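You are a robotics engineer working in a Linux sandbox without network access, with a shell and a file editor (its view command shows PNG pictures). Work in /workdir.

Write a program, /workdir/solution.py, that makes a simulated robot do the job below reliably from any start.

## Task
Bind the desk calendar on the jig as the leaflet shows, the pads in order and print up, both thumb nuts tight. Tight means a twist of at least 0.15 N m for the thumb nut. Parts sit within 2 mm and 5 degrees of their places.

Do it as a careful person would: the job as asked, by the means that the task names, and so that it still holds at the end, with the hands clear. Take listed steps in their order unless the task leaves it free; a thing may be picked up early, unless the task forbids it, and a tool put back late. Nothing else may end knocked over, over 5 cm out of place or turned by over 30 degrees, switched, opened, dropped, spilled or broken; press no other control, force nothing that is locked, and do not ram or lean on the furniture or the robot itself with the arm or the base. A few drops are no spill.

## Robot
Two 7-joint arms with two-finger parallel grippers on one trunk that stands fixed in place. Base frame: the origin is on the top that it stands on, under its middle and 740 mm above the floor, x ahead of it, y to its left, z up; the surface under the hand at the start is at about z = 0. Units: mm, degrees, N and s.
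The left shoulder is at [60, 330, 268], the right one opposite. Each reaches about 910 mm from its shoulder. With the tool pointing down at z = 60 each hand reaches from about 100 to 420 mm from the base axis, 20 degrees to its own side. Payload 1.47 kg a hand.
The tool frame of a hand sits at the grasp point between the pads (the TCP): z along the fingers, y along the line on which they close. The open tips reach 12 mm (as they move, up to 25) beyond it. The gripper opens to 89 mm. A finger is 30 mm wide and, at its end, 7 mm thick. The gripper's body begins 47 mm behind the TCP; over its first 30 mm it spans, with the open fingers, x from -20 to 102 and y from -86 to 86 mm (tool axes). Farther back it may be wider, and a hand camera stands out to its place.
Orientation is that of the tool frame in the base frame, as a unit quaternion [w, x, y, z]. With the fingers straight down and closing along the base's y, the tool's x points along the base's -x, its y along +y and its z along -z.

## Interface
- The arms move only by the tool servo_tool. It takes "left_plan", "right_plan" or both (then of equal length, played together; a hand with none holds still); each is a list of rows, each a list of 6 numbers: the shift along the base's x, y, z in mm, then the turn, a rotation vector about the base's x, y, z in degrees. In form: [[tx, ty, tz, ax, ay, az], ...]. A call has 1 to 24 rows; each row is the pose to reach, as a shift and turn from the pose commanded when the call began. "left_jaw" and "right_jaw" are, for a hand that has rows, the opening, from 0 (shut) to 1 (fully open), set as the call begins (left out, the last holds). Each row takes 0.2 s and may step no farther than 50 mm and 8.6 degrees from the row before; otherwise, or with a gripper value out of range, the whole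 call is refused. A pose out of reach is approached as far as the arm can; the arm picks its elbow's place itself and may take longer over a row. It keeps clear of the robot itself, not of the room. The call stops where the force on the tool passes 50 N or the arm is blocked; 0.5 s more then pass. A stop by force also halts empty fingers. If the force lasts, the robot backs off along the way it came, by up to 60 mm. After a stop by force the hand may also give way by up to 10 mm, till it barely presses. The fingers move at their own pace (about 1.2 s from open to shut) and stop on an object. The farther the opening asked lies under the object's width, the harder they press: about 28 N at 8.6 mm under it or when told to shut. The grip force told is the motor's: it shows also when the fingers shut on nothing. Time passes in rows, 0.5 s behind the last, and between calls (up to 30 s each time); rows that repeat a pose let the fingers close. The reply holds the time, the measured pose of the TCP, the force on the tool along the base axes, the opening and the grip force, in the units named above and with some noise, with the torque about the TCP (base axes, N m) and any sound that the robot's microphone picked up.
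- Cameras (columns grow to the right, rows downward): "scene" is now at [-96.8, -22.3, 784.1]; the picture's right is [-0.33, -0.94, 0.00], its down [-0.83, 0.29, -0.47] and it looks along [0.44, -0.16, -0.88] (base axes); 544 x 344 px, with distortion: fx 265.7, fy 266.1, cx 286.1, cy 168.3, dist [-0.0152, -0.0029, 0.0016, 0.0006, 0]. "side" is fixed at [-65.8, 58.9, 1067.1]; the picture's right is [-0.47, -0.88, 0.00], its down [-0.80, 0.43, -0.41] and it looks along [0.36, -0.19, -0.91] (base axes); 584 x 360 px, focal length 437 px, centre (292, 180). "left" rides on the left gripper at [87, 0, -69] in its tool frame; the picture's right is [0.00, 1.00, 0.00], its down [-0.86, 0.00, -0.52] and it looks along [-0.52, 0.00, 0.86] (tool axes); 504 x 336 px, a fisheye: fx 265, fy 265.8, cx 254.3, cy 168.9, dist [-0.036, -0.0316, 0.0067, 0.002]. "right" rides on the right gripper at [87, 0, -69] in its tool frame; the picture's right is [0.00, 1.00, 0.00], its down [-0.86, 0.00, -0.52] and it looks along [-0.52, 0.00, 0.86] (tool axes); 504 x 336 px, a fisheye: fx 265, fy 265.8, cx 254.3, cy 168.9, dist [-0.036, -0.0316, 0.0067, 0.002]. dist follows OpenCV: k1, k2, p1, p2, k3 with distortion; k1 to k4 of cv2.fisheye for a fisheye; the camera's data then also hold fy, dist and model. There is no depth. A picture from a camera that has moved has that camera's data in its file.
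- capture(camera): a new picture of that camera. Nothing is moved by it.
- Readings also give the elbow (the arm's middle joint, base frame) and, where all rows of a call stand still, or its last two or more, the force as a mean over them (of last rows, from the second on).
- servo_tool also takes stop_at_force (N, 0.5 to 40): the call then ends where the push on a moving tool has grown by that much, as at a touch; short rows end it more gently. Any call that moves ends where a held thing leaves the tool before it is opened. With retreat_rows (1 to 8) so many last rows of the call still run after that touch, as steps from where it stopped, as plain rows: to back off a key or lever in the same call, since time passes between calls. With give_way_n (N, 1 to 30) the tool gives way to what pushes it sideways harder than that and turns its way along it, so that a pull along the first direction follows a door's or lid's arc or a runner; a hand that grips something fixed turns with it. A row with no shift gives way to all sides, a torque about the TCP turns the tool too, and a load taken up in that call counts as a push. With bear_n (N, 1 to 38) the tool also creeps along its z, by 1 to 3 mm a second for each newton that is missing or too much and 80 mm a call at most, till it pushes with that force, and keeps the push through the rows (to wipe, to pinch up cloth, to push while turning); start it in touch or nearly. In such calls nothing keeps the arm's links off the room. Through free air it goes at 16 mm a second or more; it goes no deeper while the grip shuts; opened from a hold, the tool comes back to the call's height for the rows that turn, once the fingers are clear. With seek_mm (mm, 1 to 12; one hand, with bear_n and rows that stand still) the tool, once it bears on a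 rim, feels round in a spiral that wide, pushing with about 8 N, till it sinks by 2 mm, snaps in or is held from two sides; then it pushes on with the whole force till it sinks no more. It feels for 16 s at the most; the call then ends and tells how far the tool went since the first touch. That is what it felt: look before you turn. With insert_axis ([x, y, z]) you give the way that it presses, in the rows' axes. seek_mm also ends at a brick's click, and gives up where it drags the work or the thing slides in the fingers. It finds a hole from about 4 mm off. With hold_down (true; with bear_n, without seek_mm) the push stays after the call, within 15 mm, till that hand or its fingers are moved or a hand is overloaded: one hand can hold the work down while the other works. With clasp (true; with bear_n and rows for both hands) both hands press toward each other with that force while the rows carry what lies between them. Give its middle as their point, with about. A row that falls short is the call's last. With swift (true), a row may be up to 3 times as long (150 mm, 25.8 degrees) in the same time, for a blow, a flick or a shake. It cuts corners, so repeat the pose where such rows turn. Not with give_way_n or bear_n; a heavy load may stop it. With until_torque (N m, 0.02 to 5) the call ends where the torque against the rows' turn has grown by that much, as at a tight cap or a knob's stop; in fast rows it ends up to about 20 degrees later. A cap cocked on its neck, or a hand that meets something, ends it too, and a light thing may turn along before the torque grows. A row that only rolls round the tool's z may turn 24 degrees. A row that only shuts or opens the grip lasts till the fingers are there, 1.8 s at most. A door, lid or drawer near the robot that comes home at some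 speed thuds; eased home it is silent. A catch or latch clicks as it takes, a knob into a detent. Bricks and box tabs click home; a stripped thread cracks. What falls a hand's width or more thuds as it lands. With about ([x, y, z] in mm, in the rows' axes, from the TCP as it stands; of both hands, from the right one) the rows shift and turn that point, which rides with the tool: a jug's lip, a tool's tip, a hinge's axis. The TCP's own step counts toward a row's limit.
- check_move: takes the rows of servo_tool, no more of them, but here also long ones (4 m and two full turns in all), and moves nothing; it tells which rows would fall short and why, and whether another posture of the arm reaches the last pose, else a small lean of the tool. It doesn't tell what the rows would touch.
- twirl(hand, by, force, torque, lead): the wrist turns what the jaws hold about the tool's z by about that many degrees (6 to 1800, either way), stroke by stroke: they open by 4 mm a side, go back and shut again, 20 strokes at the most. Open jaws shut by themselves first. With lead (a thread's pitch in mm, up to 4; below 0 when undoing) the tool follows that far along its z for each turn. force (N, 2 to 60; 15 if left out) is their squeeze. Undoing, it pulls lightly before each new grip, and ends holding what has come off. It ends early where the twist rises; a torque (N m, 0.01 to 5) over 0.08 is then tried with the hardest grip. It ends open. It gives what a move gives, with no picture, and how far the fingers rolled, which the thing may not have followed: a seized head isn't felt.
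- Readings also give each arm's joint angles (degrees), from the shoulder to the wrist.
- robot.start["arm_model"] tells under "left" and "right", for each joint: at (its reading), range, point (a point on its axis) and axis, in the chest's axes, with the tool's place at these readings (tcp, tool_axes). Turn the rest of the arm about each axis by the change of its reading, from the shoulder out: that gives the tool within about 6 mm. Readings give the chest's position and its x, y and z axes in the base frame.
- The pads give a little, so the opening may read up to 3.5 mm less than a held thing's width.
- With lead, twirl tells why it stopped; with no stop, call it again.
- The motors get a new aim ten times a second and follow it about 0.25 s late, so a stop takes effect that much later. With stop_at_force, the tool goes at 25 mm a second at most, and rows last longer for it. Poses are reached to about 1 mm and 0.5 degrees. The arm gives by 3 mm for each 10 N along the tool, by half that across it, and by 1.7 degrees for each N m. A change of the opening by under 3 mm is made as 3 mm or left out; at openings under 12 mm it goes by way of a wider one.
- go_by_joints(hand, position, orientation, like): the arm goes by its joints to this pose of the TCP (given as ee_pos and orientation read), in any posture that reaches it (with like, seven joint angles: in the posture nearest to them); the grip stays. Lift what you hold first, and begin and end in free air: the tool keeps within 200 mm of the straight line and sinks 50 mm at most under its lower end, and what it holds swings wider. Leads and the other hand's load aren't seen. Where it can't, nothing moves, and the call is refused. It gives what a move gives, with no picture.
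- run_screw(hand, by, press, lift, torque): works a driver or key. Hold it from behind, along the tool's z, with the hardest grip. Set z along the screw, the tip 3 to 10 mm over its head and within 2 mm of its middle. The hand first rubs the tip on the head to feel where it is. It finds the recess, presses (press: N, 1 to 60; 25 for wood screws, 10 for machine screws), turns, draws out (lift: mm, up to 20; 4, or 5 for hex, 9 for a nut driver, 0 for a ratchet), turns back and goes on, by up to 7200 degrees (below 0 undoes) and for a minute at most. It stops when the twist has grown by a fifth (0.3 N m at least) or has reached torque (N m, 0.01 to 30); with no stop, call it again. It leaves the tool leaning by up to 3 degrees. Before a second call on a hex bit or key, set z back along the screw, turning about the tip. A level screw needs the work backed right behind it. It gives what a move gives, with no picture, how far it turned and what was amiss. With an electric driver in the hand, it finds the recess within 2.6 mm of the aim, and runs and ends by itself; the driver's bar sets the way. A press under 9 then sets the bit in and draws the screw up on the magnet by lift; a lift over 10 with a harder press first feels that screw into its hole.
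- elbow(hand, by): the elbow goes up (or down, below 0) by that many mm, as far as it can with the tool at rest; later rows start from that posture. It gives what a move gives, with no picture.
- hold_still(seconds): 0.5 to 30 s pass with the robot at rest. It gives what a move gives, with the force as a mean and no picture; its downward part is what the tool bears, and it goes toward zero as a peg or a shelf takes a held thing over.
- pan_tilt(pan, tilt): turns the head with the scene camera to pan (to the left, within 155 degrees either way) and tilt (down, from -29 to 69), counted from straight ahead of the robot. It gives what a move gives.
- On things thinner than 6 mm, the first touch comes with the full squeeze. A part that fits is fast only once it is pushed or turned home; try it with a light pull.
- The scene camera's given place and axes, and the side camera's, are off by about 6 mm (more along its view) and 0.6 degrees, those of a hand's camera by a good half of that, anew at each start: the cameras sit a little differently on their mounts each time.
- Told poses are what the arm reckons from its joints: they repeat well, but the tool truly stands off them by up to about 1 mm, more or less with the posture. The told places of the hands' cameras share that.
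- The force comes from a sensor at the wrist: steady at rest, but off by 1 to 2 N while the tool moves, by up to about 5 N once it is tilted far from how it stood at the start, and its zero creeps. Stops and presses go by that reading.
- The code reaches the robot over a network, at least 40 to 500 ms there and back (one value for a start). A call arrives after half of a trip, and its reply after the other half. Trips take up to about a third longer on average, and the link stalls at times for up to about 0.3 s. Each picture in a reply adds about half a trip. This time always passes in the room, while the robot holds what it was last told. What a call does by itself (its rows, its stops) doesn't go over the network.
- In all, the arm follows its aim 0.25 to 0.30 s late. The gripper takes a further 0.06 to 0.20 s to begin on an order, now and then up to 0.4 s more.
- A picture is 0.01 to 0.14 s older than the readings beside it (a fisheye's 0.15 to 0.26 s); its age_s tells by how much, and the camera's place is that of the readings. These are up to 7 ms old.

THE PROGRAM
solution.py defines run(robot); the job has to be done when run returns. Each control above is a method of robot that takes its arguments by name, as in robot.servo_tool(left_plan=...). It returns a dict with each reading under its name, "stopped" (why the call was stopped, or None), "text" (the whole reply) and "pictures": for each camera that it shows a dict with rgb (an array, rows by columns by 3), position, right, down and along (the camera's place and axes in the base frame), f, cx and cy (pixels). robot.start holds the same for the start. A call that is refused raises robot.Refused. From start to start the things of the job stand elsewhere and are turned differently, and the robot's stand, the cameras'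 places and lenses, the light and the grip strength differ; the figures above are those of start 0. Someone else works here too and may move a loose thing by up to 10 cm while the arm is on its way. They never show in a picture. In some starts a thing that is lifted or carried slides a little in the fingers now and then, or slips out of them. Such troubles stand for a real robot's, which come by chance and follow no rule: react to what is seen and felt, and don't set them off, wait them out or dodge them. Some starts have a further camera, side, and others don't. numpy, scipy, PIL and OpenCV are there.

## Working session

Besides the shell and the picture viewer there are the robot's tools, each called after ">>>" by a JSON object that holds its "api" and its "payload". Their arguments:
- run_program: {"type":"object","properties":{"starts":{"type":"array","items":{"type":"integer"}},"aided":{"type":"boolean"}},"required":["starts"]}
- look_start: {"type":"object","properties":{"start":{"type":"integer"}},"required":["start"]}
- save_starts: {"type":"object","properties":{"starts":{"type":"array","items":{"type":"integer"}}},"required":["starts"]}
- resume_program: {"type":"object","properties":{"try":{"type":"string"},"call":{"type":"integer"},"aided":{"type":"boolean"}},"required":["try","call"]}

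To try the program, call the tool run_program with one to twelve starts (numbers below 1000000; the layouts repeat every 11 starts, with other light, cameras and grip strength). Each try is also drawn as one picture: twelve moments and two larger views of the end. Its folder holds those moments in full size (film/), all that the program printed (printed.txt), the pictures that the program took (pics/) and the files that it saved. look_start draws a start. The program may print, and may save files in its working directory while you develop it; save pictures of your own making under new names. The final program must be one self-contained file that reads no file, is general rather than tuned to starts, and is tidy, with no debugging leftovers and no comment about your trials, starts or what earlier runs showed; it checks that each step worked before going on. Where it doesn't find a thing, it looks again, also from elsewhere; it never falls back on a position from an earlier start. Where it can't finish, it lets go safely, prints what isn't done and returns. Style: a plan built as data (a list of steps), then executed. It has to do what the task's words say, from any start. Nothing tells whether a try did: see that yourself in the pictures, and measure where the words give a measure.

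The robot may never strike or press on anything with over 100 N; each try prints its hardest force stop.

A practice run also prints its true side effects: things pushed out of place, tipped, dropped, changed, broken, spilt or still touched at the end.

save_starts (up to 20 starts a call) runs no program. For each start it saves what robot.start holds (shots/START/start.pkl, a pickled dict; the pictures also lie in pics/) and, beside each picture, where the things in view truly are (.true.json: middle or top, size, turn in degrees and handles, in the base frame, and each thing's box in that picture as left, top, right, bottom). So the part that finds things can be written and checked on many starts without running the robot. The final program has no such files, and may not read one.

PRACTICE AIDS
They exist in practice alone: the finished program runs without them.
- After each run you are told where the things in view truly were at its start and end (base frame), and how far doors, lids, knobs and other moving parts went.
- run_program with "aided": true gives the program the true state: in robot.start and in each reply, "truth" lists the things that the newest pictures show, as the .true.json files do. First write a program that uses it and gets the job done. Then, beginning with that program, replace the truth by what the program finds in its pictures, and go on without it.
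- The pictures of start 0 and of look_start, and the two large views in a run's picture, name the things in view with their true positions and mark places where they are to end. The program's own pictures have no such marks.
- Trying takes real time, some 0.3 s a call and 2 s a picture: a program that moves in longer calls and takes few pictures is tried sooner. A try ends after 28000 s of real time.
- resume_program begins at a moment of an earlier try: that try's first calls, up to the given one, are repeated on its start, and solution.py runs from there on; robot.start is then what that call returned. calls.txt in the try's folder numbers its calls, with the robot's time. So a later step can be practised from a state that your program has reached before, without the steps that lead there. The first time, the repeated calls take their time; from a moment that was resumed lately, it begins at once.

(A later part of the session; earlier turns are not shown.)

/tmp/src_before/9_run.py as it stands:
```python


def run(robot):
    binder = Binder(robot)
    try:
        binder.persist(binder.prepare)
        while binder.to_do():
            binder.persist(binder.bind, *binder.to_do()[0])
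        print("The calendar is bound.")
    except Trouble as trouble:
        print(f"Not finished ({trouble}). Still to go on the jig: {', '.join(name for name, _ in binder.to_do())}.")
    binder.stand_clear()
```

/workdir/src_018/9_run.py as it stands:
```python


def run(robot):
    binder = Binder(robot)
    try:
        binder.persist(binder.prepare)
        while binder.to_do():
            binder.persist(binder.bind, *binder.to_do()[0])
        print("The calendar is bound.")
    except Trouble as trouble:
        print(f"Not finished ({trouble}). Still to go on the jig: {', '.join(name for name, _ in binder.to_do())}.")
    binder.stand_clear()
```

```bash
cd /workdir && ls && wc -l src/*.py && cat build.sh dev.sh && cat src/1_base.py src/2_arm.py
```

```text
build.sh
camlib.py
core.py
dev.sh
dev_drop.py
dev_job.py
dev_nut.py
dev_nut2.py
dev_probe.py
dev_steps.py
dev_survey.py
dev_thread.py
dev_topple.py
devcommon.py
devlib.py
emu.py
exp.py
fitdev.py
g1.py
g2.py
g3.py
kin.py
lg.sh
montage.py
off.py
out.sh
pics
runs
shots
solution.py
src
src_018
start0
sub.py
t1.py
t10.py
t11.py
t12.py
t13.py
t14.py
t15.py
t16.py
t17.py
t18.py
t19.py
t2.py
t20.py
t21.py
t22.py
t23.py
t24.py
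t25.py
t26.py
t27.py
t28.py
t29.py
t3.py
t4.py
t5.py
t6.py
t7.py
t8.py
t9.py
tile.py
vw.py
  161 src/1_base.py
  175 src/2_arm.py
  133 src/3_view.py
  362 src/4_find.py
  195 src/5_hand.py
  185 src/6_space.py
  201 src/7a_grips.py
  239 src/7b_look.py
  243 src/8_job.py
   13 src/9_run.py
 1907 total
#!/bin/bash
cd /workdir
cat src/[1-9]*.py > core.py
if [ "$1" = final ]; then cp core.py solution.py; else cat core.py ${1:-dev.py} > solution.py; fi
python3 -c "import ast;ast.parse(open('/workdir/solution.py').read())"
#!/bin/bash
# dev.sh HOOK [RUN STATE]: builds solution.py with the hook, from a saved state if given
cd /workdir
cat devcommon.py > /tmp/hook.py
if [ -n "$2" ]; then python3 - "$2" "$3" >> /tmp/hook.py <<'P'
import pickle,sys,base64,glob
d=glob.glob('runs/'+sys.argv[1]+'*')[0]; label,S=pickle.load(open(d+'/states.pkl','rb'))[int(sys.argv[2])]
print('STATE = pickle.loads(base64.b64decode(%r))'%base64.b64encode(pickle.dumps(S))); print(d,label,'call',S['calls'],file=sys.stderr)
P
fi
cat $1 >> /tmp/hook.py; ./build.sh /tmp/hook.py
"""Binds the desk calendar on the jig, as its leaflet shows.

Both hand cameras are calibrated on the jig, the desk is searched for the parts, and the
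steps of PLAN are then carried out one by one. Units are mm, degrees, N and N m. A pose is a
4 x 4 matrix; a part's own frame lies in the middle of its underside.
"""
import copy
import itertools
import re
from dataclasses import dataclass

import cv2
import numpy as np
from scipy.optimize import least_squares
from scipy.spatial.transform import Rotation

# The leaflet's steps: the part, and for posts and nuts the pocket of the jig that it goes to.
PLAN = [
    ("binding post", 0),
    ("binding post", 1),
    ("back board", None),
    ("orange pad", None),
    ("yellow pad", None),
    ("pink pad", None),
    ("blue pad", None),
    ("green cover", None),
    ("header bar", None),
    ("thumb nut", 0),
    ("thumb nut", 1),
]


@dataclass(frozen=True)
class Sheet:
    """A flat part with two holes. Its y runs along it, its x toward the holes."""
    size: tuple
    hole_x: float


CARD, PAD = Sheet((56, 150, 3), 18), Sheet((56, 150, 6), 18)
SHEETS = {"back board": CARD, "orange pad": PAD, "yellow pad": PAD, "pink pad": PAD, "blue pad": PAD,
          "green cover": CARD, "header bar": Sheet((18, 150, 9), 0)}
# The brass parts, with the tilts at which each can rest on a level top.
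BRASS = {"binding post": (0, 96), "thumb nut": (0, 90, 180)}
# For brass that rests at each tilt, the grips that let it be turned toward upright: how far along
# the part the fingertips lie, how high, and how the tool leans.
RIGHTING = {
    90: [(-15.5, 1.5, -10), (-16.5, 5.0, 0), (-15.0, 0.5, -20)],
    96: [(-21.5, -0.5, -25), (-21.5, -0.5, -20), (-21.0, -0.5, -30)],
    180: [(0.5, 0.0, -14), (0.5, 0.0, -20)],
}
# Colours as the logarithms of red over green, of blue over green and of green, less the wood's.
COLOURS = {
    "back board": (0.05, -0.03, -0.2),
    "orange pad": (0.17, -0.145, -0.15),
    "yellow pad": (-0.085, -0.2, 0.17),
    "pink pad": (0.02, 0.255, 0.05),
    "blue pad": (-0.37, 0.475, -0.1),
    "green cover": (-0.535, 0.01, -0.35),
    "header bar": (0.095, 0.035, -0.7),
    "jig": (-0.1, 0.15, 0.2),
    "leaflet": (-0.22, 0.25, 0.35),
}
HOLE_Y, HOLE_RADIUS = 45.0, 3.6
JIG_SIZE = (52.0, 170.0, 30.0)
POCKET_X, POCKET_SIDE, POCKET_DEPTH = 14.0, 15.0, 4.0
POST_LENGTH, POST_RADIUS, POST_HEAD, POST_HEAD_HEIGHT = 50.0, 3.0, 14.0, 3.0
NUT_RADIUS, NUT_HEIGHT, COLLAR_RADIUS, COLLAR_HEIGHT = 11.4, 14.0, 7.0, 5.0
RAIL_HEIGHT = 17.0
LEAFLET_WIDTH, LEAFLET_HEIGHT, LEAFLET_LEAN = 420.0, 306.0, 30.0
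FULL_OPENING, FINGER_WIDTH = 89.0, 30.0
TCP_IN_CAMERA, CAMERA_IN_TOOL = (0.0, 38.2, 104.4), (87.0, 0.0, -69.0)
TIGHT, TIGHTENING_TORQUE, THREAD_PITCH = 0.15, 0.25, 1.0
TRAVEL_HEIGHT, DRAG = 150.0, 55.0
LEAST_EASE = 0.1
SQUARE, MOST_LEAN = 5.0, 62.0
TRIES = 10
POCKET_YS = (HOLE_Y, -HOLE_Y)
POST_TOP = JIG_SIZE[2] - POCKET_DEPTH + POST_LENGTH
SYMMETRY = {"binding post": 90.0, "thumb nut": 1e-6, "header bar": 180.0}
EDGE = 0.05
WOOD = (0.25, -0.29)
COLOUR_SPREAD = (0.09, 0.11, 0.5)
SHADE_TINT = (0.115, -0.115, 0.0)


class Trouble(Exception):
    """Something that was tried did not work; it may be tried again."""


class Refusal(Trouble):
    """The robot would not carry out a call."""


# ---------------------------------------------------------------- poses

def shift(x=0.0, y=0.0, z=0.0):
    pose = np.eye(4)
    pose[:3, 3] = x, y, z
    return pose


def turn(x=0.0, y=0.0, z=0.0):
    """The turn by a rotation vector."""
    pose = np.eye(4)
    pose[:3, :3] = cv2.Rodrigues(np.radians([x, y, z], dtype=float))[0]
    return pose


def level(x, y, z, yaw=0.0):
    return shift(x, y, z) @ turn(z=yaw)


def at_height(pose, z):
    return shift(z=z - pose[2, 3]) @ pose


def inverse(pose):
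    return np.linalg.inv(pose)


def carry(pose, points):
    return np.asarray(points, float) @ pose[:3, :3].T + pose[:3, 3]


def difference(start, goal):
    """The shift and the rotation vector, along the base axes, that lead from start to goal."""
    rotation = Rotation.from_matrix(goal[:3, :3] @ start[:3, :3].T)
    return np.r_[goal[:3, 3] - start[:3, 3], rotation.as_rotvec(degrees=True)]


def nudged(pose, step):
    """The pose after a step as difference gives it."""
    moved = turn(*step[3:]) @ pose
    moved[:3, 3] = pose[:3, 3] + step[:3]
    return moved


def yaw_of(pose):
    return np.degrees(np.arctan2(-pose[0, 1], pose[1, 1]))


def tilt_of(pose):
    return np.degrees(np.arccos(np.clip(pose[2, 2], -1, 1)))


def wrapped(angle, period=360.0):
    return (angle + period / 2) % period - period / 2


def apart(a, b):
    """How far apart two poses are, seen from above."""
    return float(np.hypot(*(a[:2, 3] - b[:2, 3])))


def unit(vectors):
    return vectors / (np.linalg.norm(vectors, axis=-1, keepdims=True) + 1e-9)


DOWN = turn(y=180)


# ---------------------------------------------------------------- the robot's shape

# Balls round the upright arm: link, then forward, outward and up from the shoulder, and radius.
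ARM_BALLS = np.array([
    (0, 0, 0, -250, 60), (0, 0, 0, -195, 50), (0, 0, 0, -140, 50),
    (1, 0, 0, -70, 50), (1, 0, -10, 0, 52),
    (2, 0, -72, 0, 50), (2, 0, -62, 60, 46), (2, 0, -35, 120, 46), (2, 0, 0, 175, 48),
    (3, 0, 0, 235, 48), (3, 45, 0, 290, 50), (3, 52, 45, 293, 48),
    (4, 52, 78, 293, 46), (4, 15, 90, 330, 32), (4, -25, 76, 368, 46), (4, -25, 38, 368, 46),
    (4, -25, 0, 368, 48), (4, -25, 0, 420, 46), (4, -25, 0, 470, 46),
    (5, -25, 8, 505, 42), (5, -25, 52, 545, 30), (5, -25, 76, 590, 26), (5, -25, 58, 635, 44),
    (6, -25, 0, 635, 46), (6, -101, 0, 600, 43), (6, -101, 0, 645, 43), (6, -101, 0, 700, 43),
], float)
# Balls round the gripper's body and its camera, in the tool frame.
PALM_BALLS = np.array([
    (0, 0, -140, 40), (0, 18, -110, 36), (0, -18, -110, 36), (0, 0, -67, 20), (0, 25, -67, 20),
    (0, -25, -67, 20), (-34, 0, -98, 26), (85, 0, -68, 24), (66, 0, -100, 16), (48, 0, -125, 16),
], float)
# Balls round one finger: across it, outward from its pad, back from its tip, and radius.
FINGER_BALLS = np.array(
    [(x, r, back, r) for x in (-12, -4, 4, 12) for back, r in ((3, 3.5), (10, 4), (18, 4.5), (26, 5))]
    + [(x, out, back, r) for x in (-8, 8) for out, back, r in ((9, 36, 9), (13, 47, 11), (28, 61, 14))],
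    float)
# Balls round the mast between the arms, and round the neck and the head that it bears.
MAST_BALLS = np.array([(30, 0, 10, 42)] + [(0, 0, z, 42) for z in range(0, 330, 40)], float)
HEAD_BALLS = np.array([(-60, 0, z, 60) for z in range(360, 900, 70)], float)


def tip_depth(opening):
    """How far the fingertips reach beyond the TCP; they close along an arc."""
    return float(np.sqrt(55.5 ** 2 - ((opening - 17) / 2) ** 2) - 30.4)


def gripper_balls(opening):
    x, out, back, radius = FINGER_BALLS.T
    fingers = [np.c_[x, side * (opening / 2 + out), tip_depth(opening) - back, radius] for side in (1, -1)]
    return np.vstack([PALM_BALLS] + fingers)


class Arm:
    """One arm's kinematics, from the model that the robot tells."""

    def __init__(self, side, start):
        model = start["arm_model"][side]
        self.outward = 1.0 if side == "left" else -1.0
        self.limits = np.array(model["range"], float)
        self.points = np.array(model["point"], float) + start["chest position"]
        self.axes = unit(np.array(model["axis"], float))
        self.tool = shift(*np.add(model["tcp"], start["chest position"]))
        self.tool[:3, :3] = Rotation.from_matrix(np.array(model["tool_axes"]).T).as_matrix()
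        upright = self.links(-np.array(model["at"], float))[0]
        self.points, self.axes = self.joint_lines(upright)
        self.tool = upright[7] @ self.tool
        self.shoulder = self.points[0]

    def links(self, postures):
        """For each posture, how the base and the seven links have moved from upright."""
        angles = np.radians(np.atleast_2d(postures))[:, :, None, None]
        cross = np.cross(np.eye(3), self.axes[:, None])
        joints = np.tile(np.eye(4), (len(angles), 7, 1, 1))
        joints[..., :3, :3] += np.sin(angles) * cross + (1 - np.cos(angles)) * (cross @ cross)
        joints[..., :3, 3] = self.points - np.einsum("njab,jb->nja", joints[..., :3, :3], self.points)
        links = np.tile(np.eye(4), (len(angles), 8, 1, 1))
        for j in range(7):
            links[:, j + 1] = links[:, j] @ joints[:, j]
        return links

    def joint_lines(self, links):
        rotations = links[:7, :3, :3]
        points = np.einsum("jab,jb->ja", rotations, self.points) + links[:7, :3, 3]
        return points, np.einsum("jab,jb->ja", rotations, self.axes)

    def tool_at(self, posture):
        return self.links(posture)[0, 7] @ self.tool

    def solve(self, goal, swivel=0.0):
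        """The elbow-up posture that reaches goal with the third joint at swivel, or None."""
        reach = goal[:3, 3] - self.shoulder
        bearing = -self.outward * np.degrees(np.arctan2(reach[1], reach[0]))
        bend = np.interp(np.hypot(*reach[:2]), (200, 450, 650, 750), (175, 130, 75, 45))
        lean = 0.6 * (145 - bend)
        posture = np.array([bearing - swivel, lean * np.cos(np.radians(swivel)), swivel, bend, 0,
                            180 - lean - bend, 0])
        seen = self.tool_at(posture)
        roll = np.degrees(np.arctan2(goal[:3, 0] @ seen[:3, 1], goal[:3, 0] @ seen[:3, 0]))
        posture[6] = -self.outward * roll
        posture = self.follow(posture, goal, (0, 1, 3, 4, 5, 6))
        if posture is not None:
            posture[6] = wrapped(posture[6])
        return posture

    def follow(self, posture, goal, joints=range(7)):
        """Where the least motion of these joints takes the arm to reach goal, or None."""
        posture, joints = np.array(posture, float), list(joints)
        for _ in range(30):
            links = self.links(posture)[0]
            tool = links[7] @ self.tool
            error = difference(tool, goal)
            if np.abs(error).max() < 0.02:
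                return posture
            points, axes = self.joint_lines(links)
            jacobian = np.c_[np.cross(axes, tool[:3, 3] - points) / 300, axes].T[:, joints]
            error[:3] = np.degrees(error[:3] / 300)
            step = jacobian.T @ np.linalg.solve(jacobian @ jacobian.T + 1e-4 * np.eye(6), error)
            posture[joints] += step * min(1.0, 20 / np.abs(step).max())
        return None

    def through(self, posture, poses):
        """The postures that rows through these poses lead to, or None if one is out of reach."""
        postures = []
        for pose in poses:
            posture = self.follow(posture, pose)
            if posture is None:
                return None
            postures.append(posture)
        return postures

    def comfort(self, posture):
        """Degrees left to the nearest joint limit, to a straight elbow or to a straight wrist."""
        room = np.minimum(posture - self.limits[:, 0], self.limits[:, 1] - posture)
        room[3] = min(3 * room[3], posture[3] - 35)
        room[5] = min(room[5], posture[5] - 5)
        room[6] -= 8
        return float(room.min())

    def balls(self, postures, opening, load=None):
        """Centres (posture, ball, xyz) and radii: the arm's, then the gripper's, then its load's."""
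        links = self.links(postures)
        own = links[:, ARM_BALLS[:, 0].astype(int)]
        upright = self.shoulder + ARM_BALLS[:, 1:4] * (1, self.outward, 1)
        arm = np.einsum("nkab,kb->nka", own[..., :3, :3], upright) + own[..., :3, 3]
        rest = gripper_balls(opening) if load is None else np.vstack([gripper_balls(opening), load])
        tools = links[:, 7] @ self.tool
        hand = np.einsum("nab,kb->nka", tools[:, :3, :3], rest[:, :3]) + tools[:, None, :3, 3]
        return np.concatenate([arm, hand], axis=1), np.r_[ARM_BALLS[:, 4], rest[:, 3]]


def box(pose, x, y, z):
    """A box that spans these ranges in the frame of pose."""
    spans = np.array([x, y, z], float)
    return inverse(pose @ shift(*spans.mean(axis=1))), (spans[:, 1] - spans[:, 0]) / 2


def top_of(thing):
    into, half = thing
    return inverse(into)[2, 3] + np.abs(into[:3, 2]) @ half


def gap_to_boxes(centres, radii, boxes):
    into, half = (np.array(column)[:, None] for column in zip(*boxes))
    outside = np.abs(centres @ into[..., :3, :3].swapaxes(-1, -2) + into[..., None, :3, 3]) - half[:, None]
    distance = np.linalg.norm(np.maximum(outside, 0), axis=-1) + np.minimum(outside.max(axis=-1), 0)
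    return (distance - radii).min()


def gap_between(centres, radii, other_centres, other_radii):
    distance = np.linalg.norm(centres[..., :, None, :] - other_centres[..., None, :, :], axis=-1)
    return (distance - radii[:, None] - other_radii).min()


def room_boxes(jig):
    """The walls and the shelves round the desk that the jig is bolted to."""
    wide, high = (-2000, 2000), (-100, 2000)
    return [
        box(jig, wide, (645, 900), high),
        box(jig, wide, (-800, -505), high),
        box(jig, (405, 700), wide, high),
        box(jig, (235, 700), wide, (530, 2000)),
        box(jig @ shift(235, 0, 530) @ turn(y=35), (0, 400), wide, (0, 100)),
    ]


def leaflet_box(leaflet):
    return box(leaflet @ turn(y=LEAFLET_LEAN), (0, 130), (-LEAFLET_WIDTH / 2, LEAFLET_WIDTH / 2), (0, LEAFLET_HEIGHT))
```

```bash
cd /workdir && cat src/8_job.py src/9_run.py
```

```text
# ---------------------------------------------------------------- the job

class Binder:
    """Carries out the steps of the plan."""

    def __init__(self, robot):
        self.desk = Desk(robot)
        self.eyes = Lookout(self.desk)
        self.mishaps = []   # hands, each with a tool pose at which it failed to take a part

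    def to_do(self):
        """The steps of the plan whose part is not in its place yet."""
        done = [part.step for part in self.desk.parts]
        return [step for step in PLAN if step not in done]

    def persist(self, action, *arguments):
        """Tries a step till it has worked."""
        for attempt in range(TRIES):
            try:
                if attempt:
                    self.recover()
                return action(*arguments)
            except Trouble as trouble:
                print(f"Setback: {trouble}.")
        raise Trouble(f"a step failed {TRIES} times")

    def recover(self):
        """Raises the hands after a trouble; what they still hold stays in them."""
        for hand in self.desk.hands:
            if hand.slipped:
                part, hand.part = hand.part, None
                part.pose = hand.pose @ inverse(hand.grip)
                self.eyes.lose(part)
            if hand.pose[2, 3] < TRAVEL_HEIGHT - 20:
                hand.slide(above(hand.pose), 9.0)

    def prepare(self):
        if self.desk.jig is None:
            self.eyes.find_jig()
        self.eyes.search([view for hand in self.desk.hands if hand.jig is None for view in self.eyes.calibrate(hand)])

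    def bind(self, name, slot):
        """One step of the plan."""
        desk, seats = self.desk, seats_of(name, slot, self.desk.stack())
        if name in desk.missing() and self.eyes.lost_at_jig() and self.on_after_all(name, seats[0]):
            if name == "thumb nut":
                self.finish(*self.return_to(seats), name)
        else:
            hand, seat = self.deliver(name, seats)
            {"binding post": self.set_post, "thumb nut": self.start_nut}.get(name, self.thread)(hand, seat)
            self.eyes.lose(self.let_go(hand, seat))
            self.finish(hand, seat, name)
        desk.parts.append(Part(name, desk.jig @ seats[0], step=(name, slot)))

    def finish(self, hand, seat, name):
        """Tightens the part if it is a nut, draws the hand back and sees that the part is in its seat."""
        if name == "thumb nut":
            self.tighten(hand, seat)
        hand.move(shift(z=45) @ hand.pose, 9.0)
        if not in_seat(self.eyes.look(hand), name, hand.jig @ seat):
            raise Trouble(f"the {name} is not seen in its place")

    def on_after_all(self, name, seat):
        """Whether a part that was lost at the jig is in its seat, or for a nut, on its post."""
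        places = [shift(z=z) @ self.desk.jig @ seat for z in ((0, 5) if name == "thumb nut" else (0,))]
        views = (self.eyes.look_at(self.desk.jig[:3, 3], closer) for closer in (False, True))
        return any(in_seat(view, name, place) for view in views if view for place in places)

    def return_to(self, seats):
        """Brings an open hand to over a nut that is on its post, and returns that hand and the seat."""
        desk = self.desk
        nut, grip = Part("thumb nut", desk.jig @ seats[0]), grip_at("thumb nut", 0, 3.5, 0, 0)
        choice = choose(desk, nut, seats, [(0.0, turn(z=yaw) @ grip) for yaw in range(0, 360, 30)], [])
        if choice is None:
            raise Trouble("no hand can get at the nut")
        _, posture, seat = best_seat(desk, choice.hand, nut, grip, seats, choice.idle)
        desk.make_room(choice.hand, choice.idle)
        desk.travel(choice.hand, posture)
        return choice.hand, seat

    def deliver(self, name, seats):
        """Brings a part of this name to above a seat, and returns the hand and that seat. A part
        that cannot go on as it is held is set down and taken anew."""
        for _ in range(5):
            hand = next((hand for hand in self.desk.hands if hand.part), None) or self.fetch(name, seats)
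            seat = self.bring(hand, seats) if serves(hand) else None
            if seat is not None:
                return hand, seat
            self.set_aside(hand)
        raise Trouble(f"no grip on the {name} serves")

    def fetch(self, name, seats):
        """Picks up the nearest part of this name, and returns the hand that holds it. Where it
        lies awkwardly, any grip will do that gets it to a better place, or it is dragged out first."""
        desk = self.desk
        for _ in range(4):
            self.eyes.search()
            for part in sorted(desk.loose(name), key=lambda part: (toppled(part), apart(part.pose, desk.jig @ seats[0]))):
                choice = choose(desk, part, seats, grips_of(part, True), self.mishaps)
                if choice is None or choice.merit < (0.5 if name == "thumb nut" else 0.0):
                    relay = choose(desk, part, spare_seats(desk, part), grips_of(part, False), self.mishaps)
                    choice = relay if relay and (choice is None or relay.merit > choice.merit + 0.1) else choice
                if choice is not None:
                    self.take(part, choice)
                    return choice.hand
            self.drag(part)
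        raise Trouble(f"no hand can take the {name}")

    def drag(self, part):
        """Presses shut fingers on the part and draws it toward a freer place."""
        choice, way = choose_drag(self.desk, part, self.mishaps)
        if choice is None:
            self.eyes.lose(part)
            raise Trouble(f"no hand can get at the {part.name}")
        hand = choice.hand
        self.approach(part, choice)
        self.eyes.lose(part)
        hand.move(shift(z=25) @ part.pose @ choice.grip, 20.0, 0.0)
        if hand.lower(40):
            hand.play([(*way * row / 12, 0, 0, 0) for row in range(1, 13)], bear_n=4)
        hand.rise(TRAVEL_HEIGHT, 12.0)

    def approach(self, part, choice):
        """Goes to above the part and looks at it again. This way to it counts as a mishap till it has worked."""
        self.mishaps.append((choice.hand, part.pose @ choice.grip))
        self.desk.make_room(choice.hand, choice.idle)
        self.desk.travel(choice.hand, choice.posture)
        self.eyes.locate(choice.hand, part, 20.0)

    def take(self, part, choice):
        """Looks at the part twice on the way down to it, grips it and lifts it a little."""
        desk, hand, name = self.desk, choice.hand, part.name
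        self.approach(part, choice)
        hand.move(shift(z=35) @ part.pose @ choice.grip, 20.0, clear_opening(name))
        self.eyes.locate(hand, part, 10.0)
        tool = part.pose @ choice.grip
        hand.settle(shift(z=25) @ tool)
        if hand.slide(tool, 4.0, stop_at_force=6.0) and hand.pose[2, 3] > tool[2, 3] + 2.5:
            raise Trouble(f"the fingers met something on their way to the {name}")
        hand.jaws(max(0.0, width_in(name, choice.grip) - 9))
        if not width_in(name, choice.grip) - 4.5 < hand.opening < width_of(name) + 3:
            hand.jaws(clear_opening(name))
            raise Trouble(f"the fingers did not close on the {name}")
        self.mishaps.pop()
        desk.lifted.add(name)
        hand.part, hand.grip, hand.sure = part, inverse(part.pose) @ hand.pose, False
        hand.move(shift(z=25) @ hand.pose, 6.0)
        self.eyes.inspect(hand)

    def bring(self, hand, seats):
        """Carries the held part to above the seat that suits best, and returns that seat, or None
        if it can get to none."""
        _, posture, seat = best_seat(self.desk, hand, hand.part, hand.grip, seats)
        if posture is not None:
            self.desk.haul(hand, posture, poses_at(hand, hand.part.name, hand.grip, seat))
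        return seat

    def hover(self, hand, pose):
        """Holds the part at this pose in the jig's frame, and sees that it still sits well in the fingers."""
        hand.move(hand.jig @ pose @ hand.grip, 20.0)
        self.eyes.inspect(hand)
        if not serves(hand):
            raise Trouble(f"the {hand.part.name} has shifted in the fingers")

    def let_go(self, hand, seat):
        """Opens the fingers, and returns the part that they held."""
        part, hand.part = hand.part, None
        part.pose = hand.jig @ seat
        hand.jaws(clear_opening(part.name))
        return part

    def set_aside(self, hand):
        """Sets the held part down on a free place of the desk."""
        seat = self.bring(hand, spare_seats(self.desk, hand.part))
        if seat is None:
            raise Trouble(f"there is no place to set the {hand.part.name} down")
        hand.move(hand.jig @ shift(z=10) @ seat @ hand.grip, 20.0)
        hand.lower(18)
        part = self.let_go(hand, seat)
        if tilt_of(seat) > SQUARE or not hand.sure:
            self.eyes.lose(part)
        hand.move(shift(z=45) @ hand.pose, 9.0)

    def set_post(self, hand, seat):
        """Stands the post on the jig beside its pocket, to feel the top and to see both at one
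        level, then lowers it into the pocket."""
        name = hand.part.name
        beside = shift(0, -20 * np.sign(seat[1, 3]), POCKET_DEPTH) @ seat
        self.hover(hand, shift(z=10) @ beside)
        hand.move(hand.jig @ shift(z=6) @ beside @ hand.grip)
        if not hand.lower(14):
            raise Trouble("the post does not meet the jig")
        top, view = hand.pose[2, 3], self.eyes.look(hand)
        post = hand.pose @ inverse(hand.grip)
        jig = fit(without(view, [(name, post)]), "jig", hand.jig, (2, 2, 1, 0.3, 0.3, 0.5), 2.0).pose
        post[2, 3] = jig[2, 3] + JIG_SIZE[2]
        hand.grip = inverse(fit(view, name, post, (2, 2, 0, 1, 1, 5), 2.0).pose) @ hand.pose
        hand.move(shift(z=3) @ hand.pose)
        if not hand.ease_down(jig @ shift(z=-3) @ seat @ hand.grip, top - POCKET_DEPTH + 1.5, 3.0):
            raise Trouble("the post does not go into its pocket")

    def thread(self, hand, seat):
        """Lowers a sheet over both posts, till the fingertips are just above the stack."""
        over = at_height(seat, POST_TOP)
        self.hover(hand, shift(z=12) @ over)
        hand.move(hand.jig @ shift(z=5) @ over @ hand.grip)
        goal = hand.jig @ shift(z=3) @ seat @ hand.grip
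        if not hand.ease_down(goal, goal[2, 3] + 2.5, 7.0):
            raise Trouble(f"the {hand.part.name} does not go down the posts")

    def start_nut(self, hand, seat):
        """Sets the nut on its post and starts it on the thread under a light push."""
        over = at_height(seat, POST_TOP)
        self.hover(hand, shift(z=10) @ over)
        hand.settle(hand.jig @ shift(z=4) @ over @ hand.grip)
        if not hand.lower(14, 1.0, 4.0):
            raise Trouble("the nut does not meet its post")
        for _ in range(3):
            hand.play([(0, 0, 0, 0, 0, -8 * row) for row in range(1, 9)], bear_n=5)

    def tighten(self, hand, seat):
        """Spins the nut down till its twist is felt. The tool wanders as it rolls, so it is set
        back on the post's axis, with the fingertips clear of the bar, before every two turns."""
        name = "thumb nut"
        x, y, z = (hand.jig @ seat)[:3, 3]
        for _ in range(10):
            hand.settle(level(x, y, z + 5.5 + tip_depth(width_of(name)), yaw_of(hand.pose)) @ DOWN)
            if hand.twirl() > 1.2 * TIGHT:
                return
            hand.jaws(clear_opening(name))
        raise Trouble("the nut does not get tight")

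    def stand_clear(self):
        """Sets down what is still held, and parks the arms."""
        actions = [(self.set_aside, hand) for hand in self.desk.hands if hand.part and not hand.slipped]
        actions += [(self.desk.park, hand) for hand in self.desk.hands if self.desk.jig is not None]
        for action, hand in actions:
            try:
                action(hand)
            except Trouble as trouble:
                print(f"While clearing away: {trouble}.")


def run(robot):
    binder = Binder(robot)
    try:
        binder.persist(binder.prepare)
        for name, slot in binder.to_do():
            binder.persist(binder.bind, name, slot)
    except Trouble as trouble:
        print(f"Giving up: {trouble}.")
    binder.stand_clear()
    left = ", ".join(name for name, _ in binder.to_do())
    print(f"Not yet bound: {left}." if left else "The calendar is bound.")
```

```bash
cd /workdir && cat src/5_hand.py src/6_space.py
```

```text
# ---------------------------------------------------------------- the hands

class Hand:
    """One arm with its gripper and its camera."""

    def __init__(self, robot, side, reading):
        self.robot, self.side, self.reading = robot, side, reading
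        self.arm = Arm(side, reading)
        self.mount = np.zeros(6)
        self.jig = None     # where the jig stands as this hand reckons
        self.part = None    # what it holds
        self.grip = None    # the tool's pose in the frame of that part
        self.sure = False   # whether a picture has borne that grip out

    def read(self, name):
        return np.array(self.reading[f"{self.side}_{name}"], float)

    @property
    def pose(self):
        pose = shift(*self.read("ee_pos"))
        pose[:3, :3] = Rotation.from_quat(np.roll(self.read("orientation"), -1)).as_matrix()
        return pose

    @property
    def posture(self):
        return self.read("joint angles")

    @property
    def opening(self):
        return float(self.read("opening"))

    def call(self, control, **arguments):
        """Calls one of the robot's controls, and tells why it was stopped, or None."""
        try:
            reply = getattr(self.robot, control)(**arguments)
        except self.robot.Refused as refusal:
            raise Refusal(f"the robot refused {control}: {refusal}") from None
        self.reading.update(reply)
        if self.slipped:
            raise Trouble(f"the {self.part.name} slipped out of the fingers")
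        return reply.get("stopped")

    @property
    def slipped(self):
        """Whether the fingers have closed past the part that they held."""
        return self.part is not None and self.opening < width_in(self.part.name, self.grip) - 4.5

    def photograph(self):
        """A new picture. Its place is reckoned from the TCP, so that what it shows and what the
        fingers do share one frame."""
        self.call("capture", camera=self.side)
        picture = self.reading["pictures"][self.side]
        axes = np.array([picture["right"], picture["down"], picture["along"]]).T
        return dict(picture, position=self.read("ee_pos") - axes @ TCP_IN_CAMERA)

    def play(self, rows, opening=None, **stops):
        if opening is not None:
            stops[f"{self.side}_jaw"] = float(np.clip(opening / FULL_OPENING, 0, 1))
        return self.call("servo_tool", **{f"{self.side}_plan": np.round(rows, 3).tolist()}, **stops)

    def slide(self, goal, row=30.0, opening=None, **stops):
        """Goes straight toward goal in rows of this length, and tells what stopped it, or None."""
        while True:
            step = difference(self.pose, goal)
            count = int(max(np.linalg.norm(step[:3]) / row, np.linalg.norm(step[3:]) / 7)) + 1
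            shares = np.arange(1, min(count, 23) + 1) / count
            stopped = self.play(np.outer(np.r_[shares, shares[-1]], step), opening, **stops)
            if stopped or count <= 23:
                return stopped
            if np.abs(difference(self.pose, goal)).sum() > np.abs(step).sum() - 2:
                return "the arm gets no farther"

    def move(self, goal, row=30.0, opening=None, **stops):
        """Goes straight to goal, through what should be free air."""
        stopped = self.slide(goal, row, opening, **stops)
        if stopped or np.abs(difference(self.pose, goal)).max() > 4:
            raise Trouble(f"the {self.side} hand did not get through ({stopped or 'out of reach'})")

    def trace(self, poses):
        """Goes through these poses, which lie a row apart, in what should be free air."""
        for first in range(0, len(poses), 22):
            rows = [difference(self.pose, pose) for pose in poses[first:first + 22]]
            stopped = self.play(rows + rows[-1:])
            if stopped or np.abs(difference(self.pose, poses[first:first + 22][-1])).max() > 4:
                raise Trouble(f"the {self.side} hand did not get through ({stopped or 'out of reach'})")

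    def settle(self, goal, row=10.0):
        """Goes to a goal nearby as exactly as the joints, which stick a little, allow."""
        for _ in range(3):
            self.move(goal, row)
            error = difference(self.pose, goal)
            if np.hypot(*error[:2]) < 0.5 and np.abs(error[2:]).max() < 1:
                return

    def lower(self, depth, row=1.5, force=3.0):
        """Goes down by depth or till something is touched, and tells whether that happened."""
        return self.slide(shift(z=-depth) @ self.pose, row, stop_at_force=force) is not None

    def ease_down(self, goal, enough, force):
        """Lowers the tool toward goal till it is under the height enough, and tells whether it got
        there. Where it is held up, it eases off and tries beside: the way that it was pushed, and
        in a widening spiral."""
        centre, deepest, tries = goal, np.inf, 0
        self.settle(at_height(goal, self.pose[2, 3]))
        aim, free = goal, self.read("force")
        while tries < 16:
            self.slide(aim, 2.0, stop_at_force=force)
            if self.pose[2, 3] < enough:
                return True
            if self.pose[2, 3] < deepest - 2.5:
                centre, deepest, tries = aim, self.pose[2, 3], 0
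            tries += 1
            push = self.read("force") - free
            centre = shift(*np.clip(0.4 * push[:2], -0.8, 0.8)) @ centre if push[2] > 2.5 else centre
            bearing, radius = 2.4 * tries, 0.5 * np.sqrt(tries)
            aim = nudged(centre, radius * np.array([np.cos(bearing), np.sin(bearing), 0, 0, 0, 0.4 * np.sin(tries)]))
            self.slide(shift(z=2 + 0.7 * max(push[2] - 1, 0)) @ self.pose)
            for _ in range(2):
                self.slide(at_height(aim, self.pose[2, 3]))
        return False

    def rise(self, height, row=25.0):
        """Goes straight up till the TCP is at least this high."""
        if self.pose[2, 3] < height - 5:
            self.move(at_height(self.pose, height), row)

    def jaws(self, opening):
        self.play(np.zeros((4 + int(abs(opening - self.opening) / 12), 6)), opening)

    def twirl(self):
        """Gives the nut between the fingers two turns, and returns the twist that stopped them, if any."""
        stopped = self.call("twirl", hand=self.side, by=720, force=25, torque=TIGHTENING_TORQUE, lead=THREAD_PITCH) or ""
        told = re.search(r"([0-9.]+) N m", stopped)
        return float(told[1]) if told else TIGHTENING_TORQUE * ("torque asked" in stopped)

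    def go(self, posture):
        """Goes to this posture by the joints. Where the robot finds no way to it, the arm goes so
        till it is some degrees short of it, and the tool goes straight on from there."""
        way = posture - self.posture
        for short in (0, 20, 40):
            stop = posture - way * min(1.0, short / np.abs(way).max())
            pose = self.arm.tool_at(stop)
            orientation = np.roll(Rotation.from_matrix(pose[:3, :3]).as_quat(), 1)
            try:
                stopped = self.call("go_by_joints", hand=self.side, position=pose[:3, 3].tolist(),
                                    orientation=orientation.tolist(), like=np.round(stop, 2).tolist())
            except Refusal:
                continue
            if stopped:
                raise Trouble(f"the {self.side} arm was stopped on its way ({stopped})")
            if short:
                self.move(self.arm.tool_at(posture))
            return
        raise Trouble(f"the robot finds no way for its {self.side} arm")

    def load(self):
        """Balls round the held part, in the tool frame."""
        if self.part is None:
            return None
        centres = carry(inverse(self.grip), self.part.points(22))
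        return np.c_[centres, np.full(len(centres), 5.0)]


@dataclass(eq=False)
class Part:
    name: str
    pose: np.ndarray
    grain: float = 0.0      # of the picture that told this pose
    step: tuple = None      # the step of the plan that has bound it, if any

    def update(self, seen):
        """Takes the sighting's pose; of poses that look alike, the one nearest to its own."""
        spin = yaw_of(inverse(seen.pose) @ self.pose)
        period = SYMMETRY.get(self.name, 360.0) if abs(seen.pose[2, 2]) > 0.5 else 360.0
        self.pose = seen.pose @ turn(z=spin - wrapped(spin, period))
        self.grain = seen.grain

    def points(self, spacing):
        """Points throughout a box round the part, in its own frame."""
        corners = np.vstack(SHAPES[self.name][0])
        spans = [np.linspace(a, b, int((b - a) / spacing) + 2) for a, b in zip(corners.min(axis=0), corners.max(axis=0))]
        return np.array(list(itertools.product(*spans)))

    def boxes(self):
        bodies = SHAPES[self.name][0]
        return [box(self.pose, *zip(body.min(axis=0) * (1, 1, 0), body.max(axis=0))) for body in bodies]


def rack_boxes(card):
    """The piece of pad board, with its two rails, that a card lies on."""
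    foot = level(card[0, 3], card[1, 3], 0, yaw_of(card))
    rails = [box(foot, (-47, 47), (y - 6, y + 6), (0, RAIL_HEIGHT)) for y in (-50, 50)]
    return rails + [box(foot, (-47, 47), (-93, 93), (0, 7))]


# ---------------------------------------------------------------- moving about the desk

class Desk:
    """The robot at its desk: what stands where, and how the arms get about in it."""

    def __init__(self, robot):
        self.robot = robot
        reading = dict(robot.start)
        self.hands = [Hand(robot, side, reading) for side in ("left", "right")]
        self.jig = None
        self.leaflet = None
        self.parts = []
        self.racks = {}     # for a sheet's name, boxes round the rack that it was found on
        self.lifted = set()  # the names of the parts that have been picked up
        self.parking = {}

    def other(self, hand):
        return self.hands[hand is self.hands[0]]

    def loose(self, *names):
        held = [hand.part for hand in self.hands]
        return [part for part in self.parts if part.name in names and not part.step and part not in held]

    def missing(self):
        """The names of the parts that are not on record as often as the plan needs them."""
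        needed, known = [name for name, _ in PLAN], [part.name for part in self.parts]
        return [name for name in dict.fromkeys(needed) if known.count(name) < needed.count(name)]

    def stack(self):
        """The height of what is bound so far."""
        return JIG_SIZE[2] + sum(SHEETS[part.name].size[2] for part in self.parts if part.step and part.name in SHEETS)

    def fixtures(self):
        """Boxes round the jig, its foot and the racks."""
        return [box(self.jig, (-26, 26), (-85, 85), (0, 30)), box(self.jig, (-10, 10), (-101, 101), (0, 7)),
                *itertools.chain(*self.racks.values())]

    def low_boxes(self, skip=None):
        """Boxes round the desk itself and all that is on it but the part skip."""
        return [box(np.eye(4), (-2000, 2000), (-2000, 2000), (-99, -9)), *self.fixtures(),
                *(part_box for part in self.parts if part is not skip for part_box in part.boxes())]

    def ease(self, hand, postures, opening, low, idle=None, load=None):
        """How freely the arm holds these postures: 1 with room to spare, under 0 when it does not.
        idle is the other arm's posture, if not its present one."""
        other = self.other(hand)
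        centres, radii = hand.arm.balls(postures, opening, load)
        beyond, sizes = other.arm.balls(other.posture if idle is None else idle, FULL_OPENING)
        robot = np.vstack([np.c_[beyond[0], sizes], MAST_BALLS, HEAD_BALLS])
        link = np.r_[ARM_BALLS[:, 0], np.full(len(radii) - len(ARM_BALLS), 7)]
        shoulder, arm, wrist, tool, forearm = (
            (centres[:, links], radii[links])
            for links in (link <= 2, link >= 2, link >= 5, link == 7, (link == 5) | (link == 6)))
        return min(
            1.0,
            gap_to_boxes(*arm, room_boxes(self.jig)) / 40,
            gap_to_boxes(*arm, [leaflet_box(self.leaflet)]) / 25,
            gap_between(*arm, robot[:, :3], robot[:, 3]) / 35,
            gap_between(*wrist, *shoulder) / 35,
            gap_to_boxes(*forearm, low) / 30,
            ((centres[..., 2] - radii)[:, (link >= 3) & (radii > 15)].min() - 10) / 7,
            gap_to_boxes(*tool, low) / 7,
            min(hand.arm.comfort(posture) for posture in np.atleast_2d(postures)) / 20)

    def reach(self, hand, poses, opening, low, idle=None, beat=0.0):
        """The ease and the first posture of the best way through these poses, if it beats beat."""
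        best = (beat, None)
        gripper = gripper_balls(opening)
        centres = np.array([carry(pose, gripper[:, :3]) for pose in poses])
        most = min(1.0, gap_to_boxes(centres, gripper[:, 3], [*low, leaflet_box(self.leaflet)]) / 7)
        for swivel in (0, -20, 20, -40, 40, -60):
            strain = abs(swivel) / 400
            first = hand.arm.solve(poses[0], swivel) if most - strain > best[0] else None
            if first is None and swivel == 0:
                break
            postures = None if first is None else hand.arm.through(first, poses)
            if postures is not None:
                ease = self.ease(hand, postures, opening, low, idle) - strain
                best = (ease, first) if ease > best[0] else best
        return best

    def way_ease(self, hand, start, goal):
        """The ease of the way from one posture to another, as go_by_joints takes it."""
        postures = np.linspace(start, goal, int(np.abs(goal - start).max() / 5) + 3)
        track = (hand.arm.links(postures)[:, 7] @ hand.arm.tool)[:, :3, 3]
        stray = np.linalg.norm(track - np.linspace(track[0], track[-1], len(track)), axis=1).max()
        if stray > 170 or track[:, 2].min() < max(min(track[0, 2], track[-1, 2]), TRAVEL_HEIGHT) - 30:
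            return -1.0
        return self.ease(hand, postures[1:], hand.opening, self.low_boxes(hand.part), load=hand.load())

    def route(self, hand, start, goal):
        """The postures that lead from start to goal: by way of another one where the direct way is tight."""
        here, there = (self.way_ease(hand, end, end) for end in (start, goal))
        least, ease, route = min(here, LEAST_EASE), self.way_ease(hand, start, goal), [goal]
        chance = np.random.default_rng(0)
        for wanted in np.linspace(max(least, 0.8 * min(here, there)), least, 1000 if there >= least else 0):
            if ease >= wanted:
                return route
            shares = chance.uniform(0.25, 0.75) + chance.uniform(-0.3, 0.3, 7) * (0.3, 1, 0.3, 1, 1, 1, 1)
            via = start + shares * (goal - start) + chance.normal(size=7) * (12, 12, 8, 25, 0, 0, 20)
            via[4:6] = 0, 180 - via[3] - via[1] * np.cos(np.radians(via[2]))
            first = self.way_ease(hand, start, via)
            both = min(first, self.way_ease(hand, via, goal)) if first > ease else -1
            if both > ease:
                ease, route = both, [via, goal]
        raise Trouble(f"the {hand.side} arm has no free way")

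    def travel(self, hand, goal):
        """Takes the arm to this posture, high over all that is on the desk."""
        hand.rise(TRAVEL_HEIGHT)
        if np.abs(goal - hand.posture).max() > 2:
            for posture in self.route(hand, hand.posture, goal):
                hand.go(posture)
            hand.call("hold_still", seconds=0.5)

    def low_track(self, hand, goal):
        """Tool poses, a row apart, that take the hand's load toward this posture just clear of
        what is on the desk: what slips out then does not fall far."""
        start = hand.arm.follow(hand.posture, above(hand.pose))
        if start is None:
            raise Trouble(f"the {hand.side} arm cannot lift its load")
        track, route = [hand.pose], self.route(hand, start, goal)
        for begin, end in zip([start, *route], route):
            for tool in hand.arm.links(np.linspace(begin, end, 300))[:, 7] @ hand.arm.tool:
                step = difference(track[-1], tool)
                if np.hypot(*step[:2]) > 22 or np.linalg.norm(step[3:]) > 6:
                    track.append(tool)
        track.append(hand.arm.tool_at(goal))
        balls = np.vstack([gripper_balls(hand.opening), hand.load()])
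        things = self.low_boxes(hand.part) + [box(np.eye(4), (-2000, 2000), (-2000, 2000), (-99, RAIL_HEIGHT))]
        heights = [next((z for z in np.arange(40, TRAVEL_HEIGHT, 5) if gap_to_boxes(
            carry(at_height(tool, z), balls[:, :3])[None], balls[:, 3], things) > 10), TRAVEL_HEIGHT) for tool in track]
        rows = np.arange(len(track))
        ramps = np.array(heights) - 15 * np.maximum(np.abs(rows - rows[:, None]) - 1, 0)
        return [at_height(tool, z) for tool, z in zip(track, ramps.max(axis=1))]

    def haul(self, hand, goal, ahead):
        """Carries the hand's load to under this posture, by the low way if that leaves the arm
        fit for the poses ahead, else by the high one."""
        track, low = self.low_track(hand, goal), self.low_boxes(hand.part)
        planned, postures = hand.arm.through(goal, ahead), hand.arm.through(hand.posture, track + ahead)
        wanted = min(0.4, 0.7 * self.ease(hand, [hand.posture, *planned], hand.opening, low))
        if postures is not None and self.ease(hand, postures, hand.opening, low) > max(wanted, LEAST_EASE) and (
                gap_to_boxes(*hand.arm.balls(postures, hand.opening, hand.load()), [leaflet_box(self.leaflet)]) > 5):
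            hand.move(track[0], 15.0)
            hand.trace(track[1:])
        else:
            self.travel(hand, goal)

    def parks(self, hand):
        """Postures in which the arm may wait on its own side: two plain ones, and two with the
        shoulder turned out of the other arm's way."""
        if hand in self.parking:
            return self.parking[hand]
        found, room = [], [*room_boxes(self.jig), leaflet_box(self.leaflet)]
        for swivels in ((0, 25), (-135,)):
            roomy = []
            for bearing in (45, 30, 10, -10):
                foot = level(*hand.arm.shoulder[:2], 0, hand.arm.outward * bearing)
                postures = (hand.arm.solve(foot @ level(330, 0, 230, 180) @ DOWN, swivel) for swivel in swivels)
                roomy += [posture for posture in postures if posture is not None and gap_to_boxes(
                    *hand.arm.balls(posture, FULL_OPENING), room) > 28][:1]
            found += roomy[:1] + roomy[1:][-1:]
        self.parking[hand] = found or [hand.posture]
        return self.parking[hand]

    def park(self, hand, posture=None):
        posture = self.parks(hand)[0] if posture is None else posture
        if np.abs(hand.posture - posture).max() > 15:
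            self.travel(hand, posture)

    def make_room(self, hand, idle=None):
        """Parks the other arm; this one steps aside first if it is in the way of that."""
        try:
            self.park(self.other(hand), idle)
        except Trouble:
            self.park(hand)
            self.park(self.other(hand), idle)


def above(tool):
    """This tool pose, raised to the height for travel."""
    return at_height(tool, TRAVEL_HEIGHT)
```

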